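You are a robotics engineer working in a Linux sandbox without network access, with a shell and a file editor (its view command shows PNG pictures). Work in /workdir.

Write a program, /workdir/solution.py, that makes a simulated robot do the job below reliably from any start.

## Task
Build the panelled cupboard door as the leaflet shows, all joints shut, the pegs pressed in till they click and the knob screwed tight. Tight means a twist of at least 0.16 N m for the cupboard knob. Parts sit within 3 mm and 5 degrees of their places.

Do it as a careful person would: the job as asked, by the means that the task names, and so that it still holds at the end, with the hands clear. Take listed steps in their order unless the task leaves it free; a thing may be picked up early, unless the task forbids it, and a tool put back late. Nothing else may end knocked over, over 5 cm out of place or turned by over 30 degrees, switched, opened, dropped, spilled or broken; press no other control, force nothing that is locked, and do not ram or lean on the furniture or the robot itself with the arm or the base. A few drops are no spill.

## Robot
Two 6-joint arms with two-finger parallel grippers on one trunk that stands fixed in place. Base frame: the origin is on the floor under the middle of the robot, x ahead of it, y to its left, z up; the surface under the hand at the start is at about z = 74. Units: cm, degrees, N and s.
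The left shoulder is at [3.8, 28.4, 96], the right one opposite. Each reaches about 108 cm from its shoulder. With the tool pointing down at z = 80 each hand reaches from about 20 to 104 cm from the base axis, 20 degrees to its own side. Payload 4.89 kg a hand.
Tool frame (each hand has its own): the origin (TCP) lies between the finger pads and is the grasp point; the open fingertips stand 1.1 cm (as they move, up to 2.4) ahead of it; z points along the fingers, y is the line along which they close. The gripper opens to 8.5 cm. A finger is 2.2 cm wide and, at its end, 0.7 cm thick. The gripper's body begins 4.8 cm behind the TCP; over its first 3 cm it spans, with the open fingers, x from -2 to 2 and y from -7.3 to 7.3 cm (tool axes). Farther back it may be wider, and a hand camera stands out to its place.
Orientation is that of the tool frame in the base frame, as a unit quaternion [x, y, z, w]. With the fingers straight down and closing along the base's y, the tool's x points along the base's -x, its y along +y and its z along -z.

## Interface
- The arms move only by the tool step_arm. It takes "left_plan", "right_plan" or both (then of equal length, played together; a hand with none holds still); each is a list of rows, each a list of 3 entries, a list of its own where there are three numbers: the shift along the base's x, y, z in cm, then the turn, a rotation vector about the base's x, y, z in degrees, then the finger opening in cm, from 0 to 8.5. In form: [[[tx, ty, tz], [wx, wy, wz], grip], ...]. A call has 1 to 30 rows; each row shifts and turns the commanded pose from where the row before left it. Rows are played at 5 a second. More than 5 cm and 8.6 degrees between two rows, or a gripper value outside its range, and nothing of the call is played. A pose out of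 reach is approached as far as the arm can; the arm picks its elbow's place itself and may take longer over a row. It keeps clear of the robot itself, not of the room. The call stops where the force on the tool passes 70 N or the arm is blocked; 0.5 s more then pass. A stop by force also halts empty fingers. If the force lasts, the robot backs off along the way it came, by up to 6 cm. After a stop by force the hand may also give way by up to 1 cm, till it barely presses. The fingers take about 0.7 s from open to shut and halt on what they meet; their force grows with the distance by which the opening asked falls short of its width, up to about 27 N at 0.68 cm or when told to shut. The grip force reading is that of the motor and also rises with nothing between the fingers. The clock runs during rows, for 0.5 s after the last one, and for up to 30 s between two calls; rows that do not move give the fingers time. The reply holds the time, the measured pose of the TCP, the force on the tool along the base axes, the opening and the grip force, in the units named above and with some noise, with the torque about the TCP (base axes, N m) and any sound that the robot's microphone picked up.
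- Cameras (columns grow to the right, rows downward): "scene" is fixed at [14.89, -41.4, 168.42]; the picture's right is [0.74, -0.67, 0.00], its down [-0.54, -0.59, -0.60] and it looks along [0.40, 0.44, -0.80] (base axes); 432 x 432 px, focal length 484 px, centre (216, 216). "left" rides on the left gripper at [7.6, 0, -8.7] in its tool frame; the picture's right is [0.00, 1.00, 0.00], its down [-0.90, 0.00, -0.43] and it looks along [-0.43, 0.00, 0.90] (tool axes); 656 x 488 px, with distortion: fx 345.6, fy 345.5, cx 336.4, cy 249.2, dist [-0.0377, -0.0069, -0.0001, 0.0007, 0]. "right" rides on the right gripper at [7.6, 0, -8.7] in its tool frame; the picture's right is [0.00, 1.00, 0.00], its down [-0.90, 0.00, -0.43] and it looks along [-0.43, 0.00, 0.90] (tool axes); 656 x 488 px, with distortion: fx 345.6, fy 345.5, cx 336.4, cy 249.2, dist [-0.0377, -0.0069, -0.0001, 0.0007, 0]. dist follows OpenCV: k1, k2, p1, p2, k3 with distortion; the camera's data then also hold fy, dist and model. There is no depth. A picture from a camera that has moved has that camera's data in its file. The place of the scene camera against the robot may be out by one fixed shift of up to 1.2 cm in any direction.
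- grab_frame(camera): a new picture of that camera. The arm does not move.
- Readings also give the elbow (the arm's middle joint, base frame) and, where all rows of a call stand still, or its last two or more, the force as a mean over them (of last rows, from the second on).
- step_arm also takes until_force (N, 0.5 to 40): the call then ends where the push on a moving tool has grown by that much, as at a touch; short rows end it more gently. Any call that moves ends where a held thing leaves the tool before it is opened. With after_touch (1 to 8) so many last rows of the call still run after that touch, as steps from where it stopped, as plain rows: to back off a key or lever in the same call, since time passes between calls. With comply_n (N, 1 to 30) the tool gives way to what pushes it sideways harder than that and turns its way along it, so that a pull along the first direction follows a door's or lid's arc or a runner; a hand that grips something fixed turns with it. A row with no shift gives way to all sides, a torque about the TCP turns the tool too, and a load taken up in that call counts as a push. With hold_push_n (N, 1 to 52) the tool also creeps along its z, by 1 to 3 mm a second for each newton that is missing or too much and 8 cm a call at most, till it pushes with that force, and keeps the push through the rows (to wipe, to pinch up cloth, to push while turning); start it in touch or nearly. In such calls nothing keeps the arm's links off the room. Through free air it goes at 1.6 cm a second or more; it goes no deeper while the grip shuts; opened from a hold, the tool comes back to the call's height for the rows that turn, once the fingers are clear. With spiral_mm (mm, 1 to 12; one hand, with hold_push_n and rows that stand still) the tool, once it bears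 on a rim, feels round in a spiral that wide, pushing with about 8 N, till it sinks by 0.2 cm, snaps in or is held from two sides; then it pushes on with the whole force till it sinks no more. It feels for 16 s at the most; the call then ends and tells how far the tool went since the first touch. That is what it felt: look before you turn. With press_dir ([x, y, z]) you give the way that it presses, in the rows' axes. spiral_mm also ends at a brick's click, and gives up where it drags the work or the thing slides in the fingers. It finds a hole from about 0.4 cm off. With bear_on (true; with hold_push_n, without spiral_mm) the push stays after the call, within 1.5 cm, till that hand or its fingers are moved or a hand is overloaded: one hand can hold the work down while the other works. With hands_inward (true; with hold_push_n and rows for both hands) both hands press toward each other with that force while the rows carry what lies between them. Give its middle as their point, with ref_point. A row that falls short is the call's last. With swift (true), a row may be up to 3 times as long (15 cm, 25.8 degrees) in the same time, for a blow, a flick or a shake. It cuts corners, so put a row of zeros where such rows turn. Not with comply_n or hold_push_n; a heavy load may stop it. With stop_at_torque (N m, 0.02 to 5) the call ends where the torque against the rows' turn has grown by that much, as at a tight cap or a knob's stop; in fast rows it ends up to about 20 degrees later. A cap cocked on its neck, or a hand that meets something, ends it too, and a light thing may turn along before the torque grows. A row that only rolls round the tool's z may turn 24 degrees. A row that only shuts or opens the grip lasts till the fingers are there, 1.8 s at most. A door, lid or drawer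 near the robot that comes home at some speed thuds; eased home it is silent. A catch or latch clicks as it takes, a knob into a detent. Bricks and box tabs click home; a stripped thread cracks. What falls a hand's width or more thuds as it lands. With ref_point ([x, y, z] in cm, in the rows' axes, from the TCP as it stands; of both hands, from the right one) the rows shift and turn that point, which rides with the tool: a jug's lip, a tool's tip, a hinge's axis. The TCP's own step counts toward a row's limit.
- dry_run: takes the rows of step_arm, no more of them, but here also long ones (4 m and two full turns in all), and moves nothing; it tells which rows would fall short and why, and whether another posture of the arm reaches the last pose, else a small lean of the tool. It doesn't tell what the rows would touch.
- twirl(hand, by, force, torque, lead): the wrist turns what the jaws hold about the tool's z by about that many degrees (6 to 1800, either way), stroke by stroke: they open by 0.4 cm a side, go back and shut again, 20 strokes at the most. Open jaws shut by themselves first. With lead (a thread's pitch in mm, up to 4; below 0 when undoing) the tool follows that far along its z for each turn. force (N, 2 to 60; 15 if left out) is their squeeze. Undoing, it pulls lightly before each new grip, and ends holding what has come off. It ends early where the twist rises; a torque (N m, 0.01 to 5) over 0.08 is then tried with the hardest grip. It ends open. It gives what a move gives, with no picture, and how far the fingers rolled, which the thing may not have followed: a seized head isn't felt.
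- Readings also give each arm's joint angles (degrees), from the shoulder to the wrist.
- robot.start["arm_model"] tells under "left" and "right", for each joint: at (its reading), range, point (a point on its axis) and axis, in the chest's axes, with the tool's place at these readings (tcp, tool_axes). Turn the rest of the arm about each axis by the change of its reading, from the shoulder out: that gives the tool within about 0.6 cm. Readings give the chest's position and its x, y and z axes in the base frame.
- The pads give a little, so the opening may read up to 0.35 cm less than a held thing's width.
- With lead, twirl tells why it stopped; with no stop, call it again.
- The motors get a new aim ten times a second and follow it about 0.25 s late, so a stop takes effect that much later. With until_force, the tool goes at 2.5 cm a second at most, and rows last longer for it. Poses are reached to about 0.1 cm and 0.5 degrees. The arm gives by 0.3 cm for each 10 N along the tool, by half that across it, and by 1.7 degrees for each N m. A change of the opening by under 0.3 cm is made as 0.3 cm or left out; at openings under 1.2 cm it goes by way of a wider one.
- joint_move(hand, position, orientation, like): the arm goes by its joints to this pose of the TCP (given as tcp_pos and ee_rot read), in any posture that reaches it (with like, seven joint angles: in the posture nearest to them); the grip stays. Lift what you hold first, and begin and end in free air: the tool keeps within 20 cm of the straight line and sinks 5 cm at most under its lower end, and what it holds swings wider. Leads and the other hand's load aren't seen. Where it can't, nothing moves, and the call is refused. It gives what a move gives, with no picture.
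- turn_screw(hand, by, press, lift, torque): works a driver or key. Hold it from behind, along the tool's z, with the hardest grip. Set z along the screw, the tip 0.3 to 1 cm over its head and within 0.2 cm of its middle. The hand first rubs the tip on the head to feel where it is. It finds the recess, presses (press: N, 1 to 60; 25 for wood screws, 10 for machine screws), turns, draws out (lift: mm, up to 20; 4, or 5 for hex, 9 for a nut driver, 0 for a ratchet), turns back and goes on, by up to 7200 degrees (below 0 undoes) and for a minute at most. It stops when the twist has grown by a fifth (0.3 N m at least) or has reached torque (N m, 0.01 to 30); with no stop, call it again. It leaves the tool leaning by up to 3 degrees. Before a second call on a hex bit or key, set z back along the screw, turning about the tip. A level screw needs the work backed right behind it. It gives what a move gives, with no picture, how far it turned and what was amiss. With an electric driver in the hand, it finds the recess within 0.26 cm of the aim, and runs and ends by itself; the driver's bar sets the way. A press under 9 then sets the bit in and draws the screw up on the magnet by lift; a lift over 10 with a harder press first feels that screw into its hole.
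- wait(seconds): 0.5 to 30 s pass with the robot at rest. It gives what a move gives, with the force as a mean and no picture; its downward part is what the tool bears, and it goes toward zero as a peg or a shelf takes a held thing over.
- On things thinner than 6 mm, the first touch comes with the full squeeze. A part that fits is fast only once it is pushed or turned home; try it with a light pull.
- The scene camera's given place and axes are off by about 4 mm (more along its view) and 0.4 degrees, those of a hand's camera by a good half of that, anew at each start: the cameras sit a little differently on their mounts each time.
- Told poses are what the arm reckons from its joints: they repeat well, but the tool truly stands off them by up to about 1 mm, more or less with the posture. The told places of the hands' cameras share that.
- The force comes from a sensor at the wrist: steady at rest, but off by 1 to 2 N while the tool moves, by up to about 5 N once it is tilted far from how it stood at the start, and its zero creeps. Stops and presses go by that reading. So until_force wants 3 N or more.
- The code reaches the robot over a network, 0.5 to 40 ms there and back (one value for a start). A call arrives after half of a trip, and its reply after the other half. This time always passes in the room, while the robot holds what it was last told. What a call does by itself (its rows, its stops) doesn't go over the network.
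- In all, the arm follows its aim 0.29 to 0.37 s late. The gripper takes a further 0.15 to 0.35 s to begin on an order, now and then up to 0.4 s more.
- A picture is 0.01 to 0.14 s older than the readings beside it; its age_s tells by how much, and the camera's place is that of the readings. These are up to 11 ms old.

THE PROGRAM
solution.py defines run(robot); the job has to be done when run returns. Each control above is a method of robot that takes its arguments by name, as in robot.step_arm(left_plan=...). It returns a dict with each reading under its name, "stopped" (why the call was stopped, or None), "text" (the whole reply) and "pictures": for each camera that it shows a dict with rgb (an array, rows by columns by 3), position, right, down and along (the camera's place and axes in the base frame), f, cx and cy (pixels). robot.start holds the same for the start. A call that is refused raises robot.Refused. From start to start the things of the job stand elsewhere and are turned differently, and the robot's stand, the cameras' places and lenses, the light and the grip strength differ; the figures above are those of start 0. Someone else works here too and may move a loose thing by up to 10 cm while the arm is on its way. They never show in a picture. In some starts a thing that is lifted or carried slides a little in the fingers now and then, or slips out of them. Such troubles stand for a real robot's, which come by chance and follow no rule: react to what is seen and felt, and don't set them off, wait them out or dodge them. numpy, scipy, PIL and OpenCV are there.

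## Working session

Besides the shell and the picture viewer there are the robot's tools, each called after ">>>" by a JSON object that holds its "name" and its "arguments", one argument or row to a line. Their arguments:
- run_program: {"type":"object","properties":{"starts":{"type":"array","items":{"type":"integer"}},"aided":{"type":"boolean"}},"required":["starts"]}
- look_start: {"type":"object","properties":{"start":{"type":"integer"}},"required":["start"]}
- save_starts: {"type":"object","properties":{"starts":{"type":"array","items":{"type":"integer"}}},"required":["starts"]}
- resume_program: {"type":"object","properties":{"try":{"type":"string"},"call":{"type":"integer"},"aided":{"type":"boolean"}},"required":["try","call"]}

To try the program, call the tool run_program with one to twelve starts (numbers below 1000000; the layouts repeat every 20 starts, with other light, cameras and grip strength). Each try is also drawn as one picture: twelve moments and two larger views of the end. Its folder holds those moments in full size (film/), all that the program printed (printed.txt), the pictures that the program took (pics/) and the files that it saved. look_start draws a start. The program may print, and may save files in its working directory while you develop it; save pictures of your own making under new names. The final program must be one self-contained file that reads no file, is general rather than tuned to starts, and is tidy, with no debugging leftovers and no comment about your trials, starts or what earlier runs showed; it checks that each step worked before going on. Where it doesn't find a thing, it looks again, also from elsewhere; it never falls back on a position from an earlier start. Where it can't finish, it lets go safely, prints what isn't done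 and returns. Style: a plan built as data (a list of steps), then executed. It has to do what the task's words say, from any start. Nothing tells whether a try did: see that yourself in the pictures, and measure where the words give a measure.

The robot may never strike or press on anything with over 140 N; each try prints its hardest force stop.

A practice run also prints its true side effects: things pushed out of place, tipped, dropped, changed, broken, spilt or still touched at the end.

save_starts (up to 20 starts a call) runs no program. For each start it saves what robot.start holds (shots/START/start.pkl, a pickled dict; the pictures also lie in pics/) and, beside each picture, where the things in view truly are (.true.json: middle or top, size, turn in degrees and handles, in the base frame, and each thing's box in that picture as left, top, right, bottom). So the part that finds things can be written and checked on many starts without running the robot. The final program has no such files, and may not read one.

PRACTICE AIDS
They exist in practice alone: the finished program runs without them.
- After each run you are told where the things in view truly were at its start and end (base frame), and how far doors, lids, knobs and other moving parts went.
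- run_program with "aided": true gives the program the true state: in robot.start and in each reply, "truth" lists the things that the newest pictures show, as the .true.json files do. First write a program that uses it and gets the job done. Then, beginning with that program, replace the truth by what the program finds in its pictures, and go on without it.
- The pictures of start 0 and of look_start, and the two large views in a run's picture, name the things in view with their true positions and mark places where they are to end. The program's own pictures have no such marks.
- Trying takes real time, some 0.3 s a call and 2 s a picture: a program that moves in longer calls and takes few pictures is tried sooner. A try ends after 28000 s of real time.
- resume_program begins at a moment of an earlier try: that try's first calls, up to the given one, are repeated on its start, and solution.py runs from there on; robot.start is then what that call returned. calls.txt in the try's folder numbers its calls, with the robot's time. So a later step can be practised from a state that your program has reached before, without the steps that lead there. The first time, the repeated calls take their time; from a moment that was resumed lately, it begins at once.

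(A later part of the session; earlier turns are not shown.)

```bash
cd /workdir && ls && wc -l src/* && cat src/10_model.py src/20_view.py src/30_find.py
```

```text
build.sh
data
dev
devbuild.sh
pics
runs
shots
solution.py
src
start0
view
  137 src/10_model.py
   76 src/20_view.py
   81 src/30_find.py
  245 src/35_fit.py
  124 src/40_arm.py
  200 src/50_bench.py
  294 src/60_handling.py
  246 src/70_steps.py
   52 src/80_run.py
 1455 total
"""Builds the panelled cupboard door against the batten on the table.

Units are cm, degrees and N, in the base frame. A flat pose is (x, y, yaw). Every part has its long side
along its own x and its groove, if it has just one, on its own +y side.
"""
import functools
import itertools
import re
from dataclasses import dataclass, replace

import cv2
import numpy as np
from scipy.optimize import least_squares
from scipy.spatial import ConvexHull
from scipy.spatial.transform import Rotation

TABLE = 74.0
THICK = 2.7
HOVER = 6.5
RELEASE = .5
ROUND = 15
SIDE = {'left': 1, 'right': -1}
STILL = (0, 0, 0), (0, 0, 0)


@dataclass(frozen=True, eq=False)
class Kind:
    """The shape and look of a sort of thing, and the ways to hold it across its first box."""
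    boxes: tuple                # concentric: half length, half width, bottom, top
    holes: tuple = ()           # x, y, z, radius
    colour: tuple = (0, 0, 0)   # against the table's: log brightness, log red/green, log green/blue
    symmetry: int = 360         # the least turn that leaves it the same
    floors: tuple = (.5,)       # heights for the fingertips, the best first
    shifts: tuple = (0,)        # distances of the grip from the middle
    lean: int = 30              # the most that the tool may lean

    @property
    def half(self):
        return np.max(self.boxes, 0)[:2]

    @property
    def width(self):
        return 2 * self.boxes[0][1]


STILE = Kind(((15.5, 2.2, 0, THICK),), tuple((x, .7, THICK, .46) for x in (-12.5, 0, 12.5)), (.4, .23, .19),
             floors=(.5, 2), shifts=(0, 2, -2, 3.6, -3.6), lean=20)
RAIL = Kind(((6, 2, 0, THICK), (8.8, 1.2, .92, 1.78)), tuple((x, 0, 1.78, .515) for x in (-7.5, 7.5)), (.38, .24, .18),
            floors=(.5, 1.95), shifts=(0, 2, -2, 3.6, -3.6))
DARK_RAIL = replace(RAIL, colour=(.15, .23, .07), symmetry=180)
PANEL = Kind(((4.5, 2.75, 0, THICK), (6.7, 4.85, .95, 1.75)), (), (.7, .11, .22), 180, (1.95,), (0, 2, -2), 0)
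BLOCK = Kind(((5.4, 3.6, 0, 2),), (), (.6, 0, .12), lean=0)
BATTEN = Kind(((17, .8, 0, 1.8),), tuple((x, 0, 1.8, .35) for x in (-14, 0, 14)), (.5, 0, .12))
KNOB = Kind(((1.5, 1.5, 0, 3.2),), symmetry=ROUND, floors=(1.5,), lean=35)
UPENDED_KNOB = replace(KNOB, floors=(.4,))
LYING_KNOB = Kind(((1.6, 1.5, 0, 2.9),), floors=(.4,), shifts=(-.6,))  # its head toward -x
SEATED_KNOB = Kind(((1.5, 1.5, 0, 6.5),), symmetry=ROUND, floors=(4.5,), lean=0)
PEG = Kind(((.45, .45, .8, 5.1),), symmetry=ROUND, floors=(3.5,), lean=35)
STUD = np.array([6.2, -.2, 3.8])
PEG_SPOTS = [(x, y, 0) for y in (1.8, -1.8) for x in (3.6, 0, -3.6)]


@dataclass(frozen=True)
class Slot:
    """A part's place in the door, and the length of the lane along which it slides there. The door's origin
    lies on the batten's face, and its x points away from the robot."""
    name: str
    part: str
    place: tuple
    lane: float


SLOTS = (Slot('hinge stile', 'hinge stile', (-2.2, 0, 90), 2.5),
         Slot('left rail', 'end rail', (-10.4, 12.5, 180), 4),
         Slot('right rail', 'end rail', (-10.4, -12.5, 0), 4),
         Slot('middle rail', 'dark rail', (-10.4, 0, 0), 4),
         Slot('left panel', 'panel', (-10.4, 6.25, 0), 16),
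         Slot('right panel', 'panel', (-10.4, -6.25, 0), 16),
         Slot('knob stile', 'knob stile', (-18.6, 0, -90), 5.5))


@dataclass(eq=False)
class Thing:
    """Lies at its place on the table, or at that place on its base; the place is None while it is not known."""
    name: str
    kind: Kind
    place: tuple = None
    base: 'Thing' = None
    slot: Slot = None
    groove_seen: bool = False

    @property
    def pose(self):
        if self.base is None:
            return self.place
        return None if self.base.pose is None else compose(self.base.pose, self.place)


class Trouble(Exception):
    """A step did not work; the text says what was seen or felt."""


# ---------------------------------------------------------------- plane geometry

def wrap(angle, period=360):
    return (angle + period / 2) % period - period / 2


def turn(yaw):
    c, s = np.cos(np.radians(yaw)), np.sin(np.radians(yaw))
    return np.array([[c, -s, 0], [s, c, 0], [0, 0, 1]])


def to_world(pose, points):
    """Points given against a flat pose on the table, in the base frame."""
    return np.asarray(points, float) @ turn(pose[2]).T + (pose[0], pose[1], TABLE)


def to_local(pose, points):
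    return (np.asarray(points, float) - (pose[0], pose[1], TABLE)) @ turn(pose[2])


def compose(pose, offset):
    return np.append(to_world(pose, (offset[0], offset[1], 0))[:2], wrap(pose[2] + offset[2]))


def relative(pose, other):
    return np.append(to_local(pose, (other[0], other[1], 0))[:2], wrap(other[2] - pose[2]))


def corners(xs, ys, zs):
    return np.array(list(itertools.product(xs, ys, zs)), float)


def fingertip(opening):
    """How far the fingertips stand ahead of the TCP."""
    return 2.4 - .956 * (5.69 - np.sqrt(5.715 ** 2 - (opening / 2 - .52) ** 2))


# ---------------------------------------------------------------- pictures

CAMERA_AT = np.array([7.6, 0, -8.7])
CAMERA_AXES = np.array([[0, 1, 0], [-.903, 0, -.43], [-.43, 0, .903]])


class View:
    """A hand camera's picture, with the pixels that the gripper hides marked."""

    def __init__(self, picture, opening, mount):
        self.rgb = picture['rgb'].astype(np.float32)
        self.told = np.array(picture['position']), np.array([picture[k] for k in ('right', 'down', 'along')])
        self.focal = np.array([picture['f'], picture.get('fy', picture['f'])])
        self.centre = np.array([picture['cx'], picture['cy']])
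        self.dist = picture.get('dist', (0,) * 5)
        self.set_mount(mount)
        self.open_pixels = self.gripper_mask(opening, mount)
        self.red = cv2.GaussianBlur(self.rgb[..., 0] - .4 * self.rgb[..., 2], (0, 0), .8)
        self.log = np.log(cv2.GaussianBlur(self.rgb, (0, 0), .9) + 1)
        self.tint = None

    def set_mount(self, mount):
        """Corrects the told place by a shift and a rotation vector in the camera's own axes."""
        position, axes = self.told
        self.position = position + mount[:3] @ axes
        self.axes = Rotation.from_rotvec(mount[3:], degrees=True).as_matrix().T @ axes

    def lens(self, rays):
        x, y = np.moveaxis(rays[..., :2] / np.maximum(rays[..., 2:], 1e-3), -1, 0)
        k1, k2, p1, p2, k3 = self.dist
        r2 = np.minimum(x * x + y * y, 2)
        scale = 1 + r2 * (k1 + r2 * (k2 + r2 * k3))
        bent = np.stack([x * scale + 2 * p1 * x * y + p2 * (r2 + 2 * x * x),
                         y * scale + 2 * p2 * x * y + p1 * (r2 + 2 * y * y)], -1)
        return np.clip(bent * self.focal + self.centre, -5000, 5000)

    def project(self, points):
        return self.lens((points - self.position) @ self.axes.T)

    def gripper_mask(self, opening, mount):
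        mask = np.full(self.rgb.shape[:2], 1, np.uint8)
        half, tip = opening / 2, fingertip(opening)
        finger = corners((-1.3, 1.3), (half - .15, half + 1.4), (tip - 4.5, tip + .2))
        links = np.vstack([corners((-2, 2), (half - .2, half + 2.6), (tip - 3.9,)), corners((-2, 2), (1.2, 8), (-6.2,))])
        palm = corners((-2, 2), (0, 5), (-7.5, -5.3))
        for body, side in itertools.product((finger, links, palm), (1, -1)):
            rays = (body * (1, side, 1) - CAMERA_AT) @ CAMERA_AXES.T - mount[:3]
            cv2.fillConvexPoly(mask, cv2.convexHull(self.lens(rays).astype(np.int32)), 0)
        mask[:2] = mask[-2:] = mask[:, :2] = mask[:, -2:] = 0
        return mask

    def sample(self, image, points):
        """The image's values at points in the room, and whether the picture shows them."""
        shape, count = points.shape[:-1], points.size // 3
        uv = np.zeros((count // 512 + 1, 512, 2), np.float32)
        uv.reshape(-1, 2)[:count] = self.project(points.reshape(-1, 3))
        values = cv2.remap(image, uv, None, cv2.INTER_LINEAR, borderMode=cv2.BORDER_REPLICATE)
        shown = cv2.remap(self.open_pixels, uv, None, cv2.INTER_NEAREST).ravel()[:count] > 0
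        return values.reshape(-1, *image.shape[2:])[:count].reshape(shape + image.shape[2:]), shown.reshape(shape)

    def set_tint(self, bare_points):
        """Expresses the picture's colours against the table's, read at points that are mostly bare table."""
        red, green, blue = np.moveaxis(self.log, -1, 0)
        tint = np.dstack([self.log.mean(2), red - green, green - blue])
        values, shown = self.sample(tint, bare_points)
        self.tint = tint - np.median(values[shown] if shown.sum() > 20 else tint[self.open_pixels > 0], 0)
        clipped = self.rgb[..., 0] > 245
        self.tint[clipped, 1] = np.maximum(self.tint[clipped, 1], self.tint[clipped, 2] / 2)

    def hide(self, points):
        """Marks what lies behind a convex thing as not shown."""
        ahead = points[(points - self.position) @ self.axes[2] > 2]
        if len(ahead) > 2:
            cv2.fillConvexPoly(self.open_pixels, cv2.convexHull(self.project(ahead).astype(np.int32)), 0)


def grid(xs, ys, z):
    x, y = np.meshgrid(xs, ys, indexing='ij')
    return np.dstack([x, y, np.full(x.shape, z)])


class Chart:
    """The views' colours on a level plane, seen from above: the median over the views that show a cell."""

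    def __init__(self, views, bounds, height, cell=.4):
        self.cell = cell
        self.points = grid(np.arange(*bounds[0], cell), np.arange(*bounds[1], cell), TABLE + height)
        layers, shown = map(np.array, zip(*(view.sample(view.tint, self.points) for view in views)))
        layers = np.sort(np.where(shown[..., None], layers, 9), 0)
        count = shown.sum(0)[None, ..., None]
        self.tint = sum(np.take_along_axis(layers, np.maximum(count - k, 0) // 2, 0)[0] for k in (0, 1)) / 2
        self.shown = shown.any(0).astype(np.float32)

    def like(self, colour, spread=(.28, .07, .07)):
        return np.exp(-.5 * (((self.tint - colour) / spread) ** 2).sum(-1)).astype(np.float32) * self.shown

    def match(self, kind, likeness, yaws=range(0, 180, 5), prior=0):
        """The pose at which the kind's outline best encloses alike cells and no more, and its score up to 1."""
        reach = int((np.hypot(*kind.half) + 1.6) / self.cell)
        steps = np.arange(-reach, reach + 1) * self.cell
        best = (-9, None)
        for yaw in yaws:
            distance = outside(kind, grid(steps, steps, 0) @ turn(yaw))
            means = []
            for kernel in (np.clip(.5 - distance / self.cell, 0, 1), (distance > .5) & (distance < 1.6)):
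                kernel = (kernel / kernel.sum()).astype(np.float32)
                total, seen = (cv2.filter2D(layer, -1, kernel, borderType=cv2.BORDER_CONSTANT) for layer in (likeness, self.shown))
                means.append(total / np.maximum(seen, .6))
            score = means[0] - means[1] + prior
            peak = np.unravel_index(score.argmax(), score.shape)
            if score[peak] > best[0]:
                best = (float(score[peak]), np.append(self.points[peak][:2], yaw))
        return best


def outside(kind, local):
    """How far points lie outside the kind's plan; negative inside."""
    x, y = abs(local[..., 0]), abs(local[..., 1])
    if kind.symmetry == ROUND:
        return np.hypot(x, y) - kind.half[0]
    return np.min([np.maximum(x - box[0], y - box[1]) for box in kind.boxes], 0)


def find_batten(views):
    """The pale bar that runs across the table with the white leaflet right behind it."""
    chart = Chart(views, ((50, 115), (-50, 50)), 1.8, 1 / 3)
    white = ((chart.tint[..., 0] > .4) & (chart.tint[..., 1:].sum(-1) < 0)).astype(np.float32)
    backed = cv2.blur(np.roll(white, -12, 0) - np.roll(white, 6, 0), (100, 3))
    score, pose = chart.match(BATTEN, chart.like(BATTEN.colour, (.35, .07, .08)), range(84, 97, 2), .4 * backed)
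    return pose if score > .4 else None


def find_table(views, batten):
    """The table top's bounds, ((front, back), (right, left)), measured outward from the batten."""
    chart = Chart(views, ((batten[0] - 50, batten[0] + 35), (batten[1] - 65, batten[1] + 65)), 0, .5)
    wooden = chart.tint[..., 1:].sum(-1) > .1
    bare = (chart.like((0, 0, 0), (.3, .04, .05)) - .35) * chart.shown * ~wooden
    x, y = chart.points[:, 0, 0] - batten[0], chart.points[0, :, 1] - batten[1]

    def edge(profile, at, way):
        order = np.flatnonzero(at * way > 0)[::way]
        return at[order[np.cumsum(profile[order]).argmax()]]

    sides = [edge(bare[(x > -30) & (x < 15)].sum(0), y, way) for way in (-1, 1)]
    flanks = (y > sides[0]) & (y < sides[1]) & (abs(y) > 30)
    return np.array([[edge(bare[:, flanks].sum(1), x, way) for way in (-1, 1)], sides]) + batten[:2, None]


def find_leaflet(views, batten):
    """The corners of the wedge that the leaflet fills, from the white strip at its foot behind the batten."""
    chart = Chart(views, ((batten[0] + 3.5, batten[0] + 5.5), (batten[1] - 45, batten[1] + 45)), 2, .5)
    white = ((chart.tint[..., 0] > .4) * chart.shown).mean(0)
    middle = chart.points[0, np.convolve(white, np.ones(84), 'same').argmax(), 1]
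    profile = ((1, 0), (3, 2), (20.5, 27), (22, 27), (22, 0))
    return np.array([(batten[0] + x, middle + y, TABLE + z) for x, z in profile for y in (-22, 22)])
```

```bash
cd /workdir && cat src/35_fit.py src/40_arm.py
```

```text
BLOOM = .035  # how far beyond its true place a bright edge shows


def outline(kind):
    """Points on the kind's level edges, and at each the way in which the picture should turn darker."""
    points, ways = [], []
    for *half, bottom, top in kind.boxes:
        for axis, sign, z in itertools.product((0, 1), (1, -1), (bottom, top)):
            run = half[1 - axis] - .3
            way = np.eye(3)[axis] * sign
            for along in np.linspace(-run, run, int(run * 4) + 2):
                points.append(way * half[axis] + np.eye(3)[1 - axis] * along + (0, 0, z))
                ways.append(way)
    for *centre, radius in kind.holes:
        for way in (turn(angle)[:, 0] for angle in range(0, 360, 20)):
            points.append(centre + way * radius)
            ways.append(-way)
    return np.array(points), np.array(ways)


def covered(points, eye, things):
    """Which points lie in or behind one of the things, given as (kind, pose)."""
    hidden = np.zeros(len(points), bool)
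    for kind, pose in things:
        start = to_local(pose, points)
        ray = to_local(pose, eye) - start + 1e-9
        for x, y, bottom, top in kind.boxes:
            cuts = (np.array([(-x, -y, bottom - .01), (x, y, top + .01)])[:, None] - start) / ray
            hidden |= np.maximum(cuts.min(0).max(1), 0) < cuts.max(0).min(1)
    return hidden


class Edges:
    """How sharply one view turns darker across a part's expected edges, where no other part lies before or behind."""

    def __init__(self, view, kind, pose, others, span):
        self.view = view
        local, ways = outline(kind)
        local = local + ways * BLOOM
        points, across = to_world(pose, local), ways @ turn(pose[2]).T
        self.pixel = np.linalg.norm(points.mean(0) - view.position) / view.focal[0]
        self.steps = np.arange(-int(span / self.pixel) * 2 - 8, int(span / self.pixel) * 2 + 9) * self.pixel / 2
        values, shown = view.sample(view.red, points[:, None] + across[:, None] * self.steps[:, None])
        beside = points + across * .15 + np.outer(local[:, 2] > 0, (0, 0, .03))
        sight = beside - view.position
        depth = np.minimum(np.where((sight * across).sum(1) < 0, .3, 1.05), local[:, 2])
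        backdrop = beside - sight * (depth / sight[:, 2])[:, None]
        keep = (shown[:, abs(self.steps) < 3 * self.pixel].all(1) & ~covered(beside, view.position, [(kind, pose)])
                & ~covered(backdrop, view.position, others))
        drop = -np.gradient(values, axis=1) * 2 / (values + 15)
        self.strength = (np.tanh(np.maximum(drop, 0) / .15) * shown)[keep]
        self.local, self.ways, self.points, self.across = local[keep], ways[keep], points[keep], across[keep]

    def score(self, moves):
        """The summed strength for each small move (dx, dy, dyaw) of the part in its own axes."""
        lever = np.radians(self.local[:, 0] * self.ways[:, 1] - self.local[:, 1] * self.ways[:, 0])
        shift = moves @ np.column_stack([self.ways[:, :2], lever]).T
        index = np.clip(np.rint((shift - self.steps[0]) * 2 / self.pixel), 0, len(self.steps) - 1).astype(int)
        return self.strength[np.arange(len(self.local)), index].sum(1)

    def lock(self):
        """Notes where in the picture the nearest real edge runs, and how clear it is."""
        near = self.strength * np.exp(-.5 * (self.steps / self.pixel / 2.5) ** 2)
        peak = self.steps[near.argmax(1)]
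        mass = (self.strength * (abs(self.steps - peak[:, None]) < 2.1 * self.pixel)) ** 3 + 1e-12
        shift = mass @ self.steps / mass.sum(1)
        self.weight = near.max(1)
        self.found = self.view.project(self.points + self.across * shift[:, None])
        tangent = self.view.project(self.points + np.cross(self.across, (0, 0, .05))) - self.view.project(self.points)
        self.normal = tangent[:, ::-1] * (1, -1) / np.linalg.norm(tangent, axis=1, keepdims=True)

    def misfit(self, pose):
        """In pixels, for each point."""
        return ((self.view.project(to_world(pose, self.local)) - self.found) * self.normal).sum(1)

    def cost(self, pose):
        return np.arctan(self.misfit(pose) / 1.4) * self.weight


def edges_in(views, kind, pose, others, span):
    return [e for e in (Edges(view, kind, pose, others, span) for view in views) if len(e.local) > 12]


def fit(kind, pose, views, others=(), span=.8):
    """Refines a pose by the part's edges. Gives it with the share of the shown edge points that agree: the
    lesser of that on its long sides and that on its ends and holes."""
    edges = edges_in(views, kind, pose, others, 2 * span)
    if not edges:
        return pose, 0
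    steps = np.linspace(-span, span, 17)
    moves = corners(steps, steps, np.degrees(steps[::2] / np.hypot(*kind.half)))
    pose = compose(pose, moves[sum(e.score(moves) for e in edges).argmax()])
    for _ in range(3):
        edges = edges_in(views, kind, pose, others, 0)
        if not edges:
            return pose, 0
        for e in edges:
            e.lock()
        start = pose
        pose = least_squares(lambda p: np.concatenate([e.cost(p) for e in edges] + [(p - start) * .5]), start).x
    agrees = np.concatenate([(abs(e.misfit(pose)) < 1.7) & (e.weight > .2) for e in edges])
    on_side = np.concatenate([abs(e.ways[:, 1]) == 1 for e in edges])
    return pose, min(agrees[group].sum() / (group.sum() + 4) for group in (on_side, ~on_side))


def calibrate(views, things):
    """The camera's true mount, from views of resting things with the wrist turned all round; None where
    the views do not agree on it."""
    mount, poses = np.zeros(6), np.array([pose for _, pose in things])

    def cost(values, soft):
        for view in views:
            view.set_mount(values[:6])
        now = values[6:].reshape(-1, 3)
        errors = [e.misfit(now[i]) * e.weight / 3 if soft else e.cost(now[i]) for i, e in edges]
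        return np.concatenate(errors + [values[:6] * 3, (now - poses).ravel() * .1])

    for first in (True, False, False):
        edges, agreeing = [], set()
        for (i, (kind, _)), view in itertools.product(enumerate(things), views):
            others = things[:i] + things[i + 1:]
            pose, share = fit(kind, poses[i], [view], others, .9 if first else .2)
            for e in edges_in([view], kind, pose, others, 0):
                if share > .45 and len(e.local) > 60:
                    e.lock()
                    edges.append((i, e))
                    if np.linalg.norm((pose - poses[i])[:2]) < .08:
                        agreeing.add(view)
        values = least_squares(cost, np.append(mount, poses), args=(first,)).x
        cost(values, first)
        mount, poses = values[:6], values[6:].reshape(-1, 3)
    return mount if len(agreeing) >= .7 * len(views) else None


KNOB_PROFILE = np.array([(1.1, 3.2), (1.47, 2.8), (1.35, 1.6), (.9, 0)])  # radius, height


def knob_scores(views, places):
    """For each place, how evenly a standing knob shows there: two sharp rings, an outline darker than the table
    and a greyer top."""
    ways = np.array([turn(angle)[:, 0] for angle in range(0, 360, 24)])
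    total, count = np.zeros((2, len(places), len(ways)))
    for view in views:
        light = np.minimum(view.tint[..., 0], .5)
        warmth = np.minimum(cv2.GaussianBlur(view.tint[..., 1] + view.tint[..., 2], (0, 0), 1.5), .05)
        seen = np.flatnonzero(view.sample(light, places + (0, 0, 2.8))[1])

        def drop(image, first, second):
            return view.sample(image, first)[0] - view.sample(image, second)[0]

        for chunk in np.array_split(seen, len(seen) // 9000 + 1):
            feet, rays = places[chunk, None], places[chunk] - view.position
            slope = rays @ ways.T / (-rays[:, 2:] - 2.8)
            widest = KNOB_PROFILE[(KNOB_PROFILE[:, 0] + slope[..., None] * KNOB_PROFILE[:, 1]).argmax(-1)]
            rim = feet + ways * widest[..., :1] + widest[..., 1:] * (0, 0, 1)
            pixel = ways * np.linalg.norm(rays, axis=1)[:, None, None] / view.focal[0]
            rings = [feet + ways * radius + (0, 0, height) for radius, height in KNOB_PROFILE[:2]]
            signs = [np.linalg.norm(drop(view.log, ring + pixel, ring - pixel), axis=-1) for ring in rings]
            signs += [drop(light, rim + ways * .3, rim - ways * .15), drop(warmth, rim + ways * .7, feet + ways * .8 + (0, 0, 3))]
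            shown = view.sample(light, rim + ways * .3)[1]
            total[chunk] += np.tanh(np.array(signs) / .15).mean(0) * shown
            count[chunk] += shown
    scores = total / (count + .3)
    return scores.mean(1) - scores.std(1) / 2


def find_knob(views, bounds, things):
    """The best place for the knob within bounds and clear of the things, and its score up to 1."""
    for cell in (.25, .05):
        places = grid(np.arange(*bounds[0], cell), np.arange(*bounds[1], cell), TABLE).reshape(-1, 3)
        for kind, pose in things:
            places = places[outside(kind, to_local(pose, places)) > 1]
        if not len(places):
            return 0, None
        scores = knob_scores(views, places)
        best = places[scores.argmax(), :2]
        bounds = best[:, None] + (-.4, .4)
    return scores.max(), np.append(best, 0)


def best_trace(view, lines, near, yaws):
    """Where near a place the picture best shows edges along some lines: a score up to 1 and the pose."""
    def change(spots, steps):
        ahead, behind = (view.sample(view.log, spots + way * steps)[0] for way in (1, -1))
        return np.tanh(np.linalg.norm(ahead - behind, axis=-1) / .2)

    points, steps, found = [], [], []
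    for a, b in (pair for line in lines for pair in zip(line, line[1:])):
        count = int(np.linalg.norm(b - a) / .3) + 1
        points += [a + (b - a) * (i + .5) / count for i in range(count)]
        steps += [np.cross(b - a, (0, 0, .07)) / np.linalg.norm((b - a)[:2])] * count
    places = grid(*(np.arange(-2, 2, .08) + near[:2, None]), TABLE).reshape(-1, 1, 3)
    for yaw in yaws:
        spots, across = places + points @ turn(yaw).T, steps @ turn(yaw).T
        scores = (change(spots, across) - change(spots, np.cross(across, (0, 0, 1)))).mean(1)
        found.append((scores.max(), np.append(places[scores.argmax(), 0, :2], yaw)))
    return max(found, key=lambda option: option[0])


def knob_attitude(view, near):
    """How the knob rests, by a picture taken straight above it: its kind, a score up to 1 and its pose."""
    top, head, bore, foot = ([turn(angle)[:, 0] * radius + (0, 0, height) for angle in range(0, 361, 20)]
                             for radius, height in (*KNOB_PROFILE[:2], (.3, 3.2), (.95, 3.2)))
    flank = np.array([(1.6, 0, 2), (1.6, 1, 1.5), (.2, 1, 1.5), (0, 1.47, 1.5), (-1.2, 1.47, 1.5), (-1.6, 1.1, 1.5), (-1.6, 0, 2.4)])
    standing = UPENDED_KNOB, *best_trace(view, (bore, foot), near, (0,))
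    if standing[1] < .36:
        standing = KNOB, *best_trace(view, (top, head), near, (0,))
    lying = LYING_KNOB, *best_trace(view, (flank, flank * (1, -1, 1)), near, range(0, 360, 8))
    return max(standing, lying, key=lambda option: option[1])


def groove_depth(view, pose, side, others):
    """How much darker the middle of a rail's side is than its upper lip; None where the view does not show it."""
    lip, slot = (to_world(pose, corners(np.linspace(-5, 5, 15), (2 * side,), zs)).reshape(15, -1, 3)
                 for zs in ((2, 2.2), (1.2, 1.4, 1.6)))
    light = np.log(view.rgb[..., 0] + 5)
    (upper, _), (lower, shown) = view.sample(light, lip), view.sample(light, slot)
    shown = shown.all(1) & ~covered(slot[:, 0] + turn(pose[2])[:, 1] * side * .1, view.position, others)
    return np.median((upper.mean(1) - lower.mean(1))[shown]) if shown.sum() > 5 else None


def paleness(views, pose):
    """Lower for the dark rail than for the end rails."""
    points = to_world(pose, corners(np.linspace(-5, 5, 11), (-1, 0, 1), (THICK,)))
    tints = np.vstack([values[shown] for values, shown in (view.sample(view.tint, points) for view in views)])
    return np.median(tints, 0) @ (.3, -.3, 1)


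def stud_is_bare(view, pose):
    """Whether the knob stile's wood shows round the stud."""
    points = to_world(pose, corners(STUD[0] + np.array([-.6, .6]), STUD[1] + np.array([-.6, .6]), (THICK,)))
    return np.median(view.sample(view.tint, points)[0][:, 1:].sum(1)) > .22


def brassiness(views, pose):
    """How much yellower a stile is at the stud's place than beside it."""
    levels = []
    for view in views:
        points = to_world(pose, [(STUD[0] + x, STUD[1], THICK + .6) for x in (0, -2, 2)])
        yellow, shown = view.sample(view.tint[..., 2] - view.tint[..., 1], points)
        if shown.all():
            levels.append(yellow[0] - yellow[1:].mean())
    return np.mean(levels or [0])


# ---------------------------------------------------------------- the arms
# A tool pose is (x, y, z, yaw, lean). At yaw 0 the camera is on the robot's side of the fingers; a lean tips
# the fingers away from the camera, about the line along which they close.

def rotation(tool):
    c, s = np.cos(np.radians(tool[4])), np.sin(np.radians(tool[4]))
    return turn(tool[3]) @ np.array([[-c, 0, s], [0, 1, 0], [-s, 0, -c]])


def raised(tool, height):
    return tool + (0, 0, height, 0, 0)


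@functools.lru_cache(None)
def hand_spheres(opening):
    """Spheres (x, y, z, radius) in the tool frame that outline the fingers, their links, the camera and the body."""
    parts = [corners(np.linspace(-1.1, 1.1, 5), np.outer((1, -1), (opening / 2, opening / 2 + thick)).ravel(),
                     (fingertip(opening) - depth,))
             for depth, thick in ((0, .75), (.7, .98), (1.4, 1.23), (2.2, 1.5), (3, 2.1), (3.9, 2.7))]
    parts += [corners((-2, 0, 2), np.linspace(-7.3, 7.3, 15), (-4.8,)),
              corners(np.linspace(4, 11, 7), np.linspace(-3, 3, 6), (-7,)), corners((11,), (-3, 0, 3), (-10, -13))]
    return np.vstack([np.pad(np.vstack(parts), ((0, 0), (0, 1))), [(0, 0, z, 4.5) for z in (-9.5, -12, -16, -20)]])


class Posture:
    """How an arm stands at a tool pose: its stretch from the shoulder, its last joint's roll and its wrist."""

    def __init__(self, side, tool):
        axes, shoulder = rotation(tool), np.array([6, 42 * side, 96])
        wrist = tool[:3] - 24.2 * axes[:, 2]
        x, y, _ = wrist - shoulder
        heading = np.degrees(np.arctan2(y, x) + side * np.arcsin(13.4 / max(np.hypot(x, y), 14)))
        ahead, across, _ = turn(heading).T
        link = np.cross(axes[:, 2], across)
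        knuckle = wrist - 10 * link / np.linalg.norm(link)
        self.stretch = np.hypot((knuckle - shoulder) @ ahead, knuckle[2] - shoulder[2])
        self.roll = np.degrees(np.arctan2(-link @ axes[:, 1], -link @ axes[:, 0]))
        self.yaw = heading + self.roll + wrap(tool[3] - heading - self.roll)
        self.spheres = np.column_stack([[wrist, knuckle, knuckle + 13.4 * side * across], [6] * 3])
        self.possible = 20 < self.stretch < 81 and abs(self.roll) < 168 and side * tool[1] > -36


class Arm:
    def __init__(self, robot, name):
        self.robot, self.name, self.side = robot, name, SIDE[name]
        self.reply = robot.start
        self.opening = 8.5
        self.mount = np.zeros(6)
        self.clicks = 0
        self.rest = np.array([50, 52 * self.side, 104, 0, 0])

    def reading(self, name):
        return self.reply[f'{self.name}_{name}']

    @property
    def axes(self):
        return Rotation.from_quat(self.reading('ee_rot')).as_matrix()

    @property
    def tool(self):
        _, closing, pointing = self.axes.T
        yaw = np.degrees(np.arctan2(-closing[0], closing[1]))
        return np.array([*self.reading('tcp_pos'), yaw, np.degrees(np.arctan2(pointing @ turn(yaw)[:, 0], -pointing[2]))])

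    def call(self, control, **arguments):
        """Runs a control of the robot and gives the reason for which it stopped, if any."""
        try:
            self.reply = getattr(self.robot, control)(**arguments)
        except self.robot.Refused as refusal:
            raise Trouble(f'the robot refused {control}: {refusal}')
        self.clicks += bool(re.search('snap|click', str(self.reply.get('heard'))))
        return self.reply['stopped']

    def play(self, rows, **options):
        """Plays rows of (shift, turn). Tells whether they ended at the force that until_force asks for."""
        plan = [[list(map(float, shift)), list(map(float, twist)), float(self.opening)] for shift, twist in rows]
        for first in range(0, len(plan), 30):
            stopped = self.call('step_arm', **{f'{self.name}_plan': plan[first:first + 30]}, **options)
            if stopped and 'as much as was asked' in stopped:
                return True
            if stopped:
                raise Trouble(stopped)
        return False

    def line(self, start, goal, pace):
        """Tool poses a row apart from start to goal, turning the way round that the wrist allows."""
        start, goal = (np.array([*tool[:3], Posture(self.side, tool).yaw, tool[4]]) for tool in (start, goal))
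        count = max(np.linalg.norm((goal - start)[:3]) / pace, np.linalg.norm((goal - start)[3:]) / 7.5)
        return np.linspace(start, goal, int(count) + 2)

    def rows(self, goal, pace):
        line = self.line(self.tool, goal, pace)
        axes = Rotation.from_matrix([self.axes] + [rotation(tool) for tool in line[1:]])
        return list(zip(np.diff(line[:, :3], axis=0), (axes[1:] * axes[:-1].inv()).as_rotvec(degrees=True)))

    def move(self, goal, within=.5):
        """Goes straight to a tool pose through free air, and corrects what is left over."""
        for _ in range(3):
            self.play(self.rows(goal, 4 if self.opening else 3) + [STILL])
            miss = np.linalg.norm((self.tool - goal)[:3])
            if miss < within:
                return
        if miss > .5:
            raise Trouble(f'the {self.name} hand stays {miss:.1f} cm short of its aim')

    def rise(self):
        self.move(raised(self.tool, max(TABLE + 12 - self.tool[2], 0)))

    def touch(self, goal, force, pace=.5):
        """Feels its way toward a tool pose. Tells whether it met something."""
        return self.play(self.rows(goal, pace), until_force=force)

    def jaws(self, opening):
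        self.opening = opening
        self.play([STILL])

    def holds(self, width):
        return -.45 < self.reading('opening') - width < .3

    def view(self):
        picture = self.robot.grab_frame(camera=self.name)['pictures'][self.name]
        return View(picture, self.reading('opening'), self.mount)
```

```bash
cd /workdir && cat src/50_bench.py
```

```text
# ---------------------------------------------------------------- what is known of the table

@dataclass(frozen=True)
class Grip:
    """A way to hold a thing: by which arm, where along it and how deep, how turned and how wide opened for it."""
    arm: Arm
    kind: Kind
    shift: float
    flip: float
    lean: float
    floor: float
    slack: float

    @property
    def opening(self):
        return self.kind.width + self.slack

    def tool(self, pose):
        c, s = np.cos(np.radians(self.lean)), np.sin(np.radians(self.lean))
        tip = fingertip(self.kind.width)
        x, y, yaw = compose(compose(pose, (self.shift, 0, self.flip)), ((.6 - tip) * s, 0, 0))
        return np.array([x, y, TABLE + self.floor + tip * c + 1.1 * abs(s), yaw, self.lean])


def rim(kind):
    """Points round a kind's plan, at the height of its foot."""
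    return np.unique(outline(kind)[0][::3] * (1, 1, 0), axis=0) + (0, 0, kind.boxes[0][2])


def alike(kind, pose):
    return [pose + (0, 0, angle) for angle in range(0, 360, kind.symmetry)]


class Bench:
    """The things on the table, and the room that they leave."""

    def __init__(self, robot):
        self.arms = [Arm(robot, name) for name in SIDE]
        self.active = self.arms[0]
        self.hinge, self.knob_stile = Thing('hinge stile', STILE), Thing('knob stile', STILE)
        self.batten, self.block, self.knob = Thing('batten', BATTEN), Thing('peg block', BLOCK), Thing('knob', KNOB)
        self.things = [self.batten, self.hinge, self.knob_stile, Thing('panel', PANEL), Thing('panel', PANEL), self.block,
                       Thing('dark rail', DARK_RAIL), Thing('end rail', RAIL), Thing('end rail', RAIL), self.knob]
        self.pegs = [Thing('peg', PEG, base=self.block, place=spot) for spot in PEG_SPOTS]
        self.table = self.leaflet = self.site = self.held = self.inspector = None
        self.surveys = self.block_yaw = 0
        self.done = set()

    @property
    def door(self):
        return compose(self.hinge.pose, (0, -2.2, -90)) if self.hinge.slot else self.site

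    def loose(self):
        return [thing for thing in self.things if not (thing.slot or thing.base or thing in (self.batten, self.block))]

    def built(self):
        return [thing for thing in self.things if thing.slot]

    def arms_near(self, thing):
        return sorted(self.arms, key=lambda arm: -arm.side * thing.pose[1])

    def lag(self, part, slot):
        """A part's pose against its slot, in the door's axes; the yaw as far as the part's symmetry tells."""
        off = relative(self.door, part.pose) - slot.place
        return np.append(off[:2], wrap(off[2], part.kind.symmetry))

    def solids(self, *skip):
        """The resting things, as (kind, pose)."""
        skip += self.held[:1] if self.held else ()
        return [(thing.kind, thing.pose) for thing in self.things + self.pegs if thing.pose is not None and thing not in skip]

    def clearance(self, spheres, solids):
        points = spheres[:, :3]
        gaps = [self.table[0, 1] + 3 - points[:, 0], (points @ self.leaflet.equations[:, :3].T + self.leaflet.equations[:, 3]).max(1)]
        for kind, pose in solids:
            local = abs(to_local(pose, points))
            gaps += [(local - (x, y, top)).max(1) for x, y, _, top in kind.boxes]
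        return (np.min(gaps, 0) - spheres[:, 3]).min()

    def room(self, arm, tool, opening, solids, load=()):
        """The least gap between the hand at a tool pose and all else; far below 0 where the arm cannot stand so."""
        posture = Posture(arm.side, tool)
        if not posture.possible:
            return -np.inf
        spheres = np.vstack([hand_spheres(opening), *load])
        spheres[:, :3] = spheres[:, :3] @ rotation(tool).T + tool[:3]
        return self.clearance(np.vstack([spheres, posture.spheres]), solids)

    def strain(self, arm, tool, opening, solids):
        """How awkward a tool pose is; infinite where it cannot be taken."""
        above = Posture(arm.side, raised(tool, HOVER))
        gap = self.room(arm, tool, opening, solids) if above.possible else -1
        if gap < .05:
            return np.inf
        return (6 * max(.8 - gap, 0) + max(above.stretch - 77, 0) + max(-arm.side * tool[1], 0) / 10
                + abs(above.roll) / 90 + max(tool[4] - 15, 0) / 5)

    def easiest(self, thing, grip, poses):
        """Of some poses of a thing, the easiest for a hand with that grip; None where it can take none."""
        solids = self.solids(thing)
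        options = [(self.strain(grip.arm, grip.tool(pose), grip.opening, solids), pose) for pose in poses]
        return min([(np.inf, None)] + options, key=lambda option: option[0])[1]

    def choose_grip(self, thing, start, goals, level=0, **limits):
        """The easiest grip that takes a thing from the start to one of the goals, which are given as (cost, pose)
        and lie a level above the table. Gives it with the poses at which it takes and leaves the thing, or None.
        Limits override those of the thing's kind."""
        kind, solids = replace(thing.kind, **limits), self.solids(thing)
        ends = [[(cost, pose) for cost, place in end for pose in alike(kind, place)] for end in ([(0, start)], goals)]
        options = itertools.product(self.arms, kind.shifts, (0, 180) if kind.symmetry == 360 else (0,),
                                    range(-kind.lean, kind.lean + 1, 5), kind.floors, (1.6, .8, RELEASE))
        grips = [Grip(arm, kind, *option) for arm, *option in options]

        def fuss(grip):
            return (abs(grip.lean) / 4 + abs(grip.shift) / 2 + 3 * (grip.floor - kind.floors[0]) + 1.5 / grip.slack ** 2
                    + 1.5 * (grip.arm is not self.active))

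        best = np.inf, None
        for grip in sorted(grips, key=fuss):
            total, chosen = fuss(grip), []
            for end, height, opening in zip(ends, (0, level), (grip.opening, kind.width + RELEASE)):
                least, where = best[0] - total, None
                for cost, pose in end:
                    if cost < least:
                        cost += self.strain(grip.arm, raised(grip.tool(pose), height), opening, solids)
                        if cost < least:
                            least, where = cost, pose
                if where is None:
                    break
                total += least
                chosen.append(where)
            else:
                best = total, (grip, *chosen)
        return best[1]

    def vantage(self, arm, pose, aim):
        """A clear tool pose, turned like the flat pose, that has it at the aim in the tool frame; None if there is none."""
        for lean in (0, 10, 20, -10):
            tool = np.array([*to_world(pose, (0, 0, 2)), pose[2], lean])
            tool[:3] -= rotation(tool) @ aim
            if self.room(arm, tool, 8.5, self.solids()) > 1:
                return tool

    def route(self, arm, goal, load):
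        """Waypoints to a tool pose: straight, else by way of a height, else also backing off from the leaflet."""
        if self.leaflet is None:
            return [goal]
        up, over = (np.maximum(tool, (0, -999, TABLE + 12, -999, -999)) for tool in (arm.tool, goal))
        backs = [np.minimum(tool, (self.batten.pose[0] - 22, 999, 999, 999, 999)) for tool in (up, over)]
        solids = self.solids()

        def gap(way):
            return min(1.2, *(self.room(arm, tool, arm.opening, solids, load)
                              for a, b in zip([arm.tool] + way, way) for tool in arm.line(a, b, 2)[1:]))

        return max([[goal], [up, over, goal], [up, *backs, over, goal]], key=gap)

    def lane(self, slot, part, margin):
        """The box that a part sweeps on its way into a slot, as (kind, pose)."""
        x, y = abs(turn(slot.place[2])[:2, :2]) @ part.kind.half
        return Kind(((x + slot.lane / 2 + margin, y + margin, 0, THICK),)), compose(self.door, (slot.place[0] - slot.lane / 2, slot.place[1], 0))

    def in_the_way(self, slot, part):
        box, pose = self.lane(slot, part, 2)
        return [thing for thing in self.loose()
                if thing is not part and outside(box, to_local(pose, to_world(thing.pose, rim(thing.kind)))).min() < 0]

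    def free_spots(self, thing, near):
        """Places for a thing off the door's ground and clear of all else, as (cost, pose), the best first."""
        cells = grid(*(np.arange(low, high, .5) for low, high in self.table), TABLE)
        ground = Kind(((17.5, 18, 0, 0),)), compose(self.door, (-17.5, 0, 0))
        low, high = self.leaflet.min_bound[:2], self.leaflet.max_bound[:2]
        gaps = [outside(kind, to_local(pose, cells)) for kind, pose in self.solids(thing) + [ground]]
        gaps += [np.maximum(low - cells[..., :2], cells[..., :2] - high).max(-1) - 2,
                 np.minimum(cells[..., :2] - self.table[:, 0], self.table[:, 1] - cells[..., :2]).min(-1)]
        gaps = np.min(gaps, 0)
        centres = np.argwhere(gaps[::3, ::3] > thing.kind.half[1]) * 3
        spots = []
        for yaw in range(0, min(thing.kind.symmetry, 180), 15):
            index = np.rint(centres[:, None] + (rim(thing.kind) @ turn(yaw).T)[:, :2] * 2).astype(int)
            gap = gaps[tuple(np.clip(index, 0, np.array(gaps.shape) - 1).T)].min(0)
            places = cells[tuple(centres.T)][:, :2]
            costs = np.linalg.norm(places - near[:2], axis=1) / 8 + 2 * np.maximum(3 - gap, 0) + np.maximum(places[:, 0] - 75, 0) / 3
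            spots += [(costs[i], np.append(places[i], yaw + flip)) for i in np.argsort(costs + 99 * (gap < 1))[:25:3]
                      for flip in range(0, thing.kind.symmetry, 180) if gap[i] >= 1]
        return sorted(spots, key=lambda spot: spot[0])[:60]

    def choose_site(self):
        """Where along the batten to build: by the hinge stile if it lies there, and clear of the peg block."""
        face = compose(self.batten.pose, (0, .8, -90))
        lying = relative(face, self.hinge.pose)

        def cost(shift):
            x, y, _ = to_local(compose(face, (0, shift, 0)), to_world(self.block.pose, rim(BLOCK))).T
            gap = np.min([np.maximum(-27 - x, abs(y) - 15.5), np.maximum(-33.5 - x, abs(y) - 11.2)])
            return 10 * max(3 - gap, 0) + abs(shift - lying[1] * (lying[0] > -8)) / 2 + abs(shift) / 4

        self.site = compose(face, (0, min(np.arange(-4.5, 4.6, .1), key=cost), 0))
```

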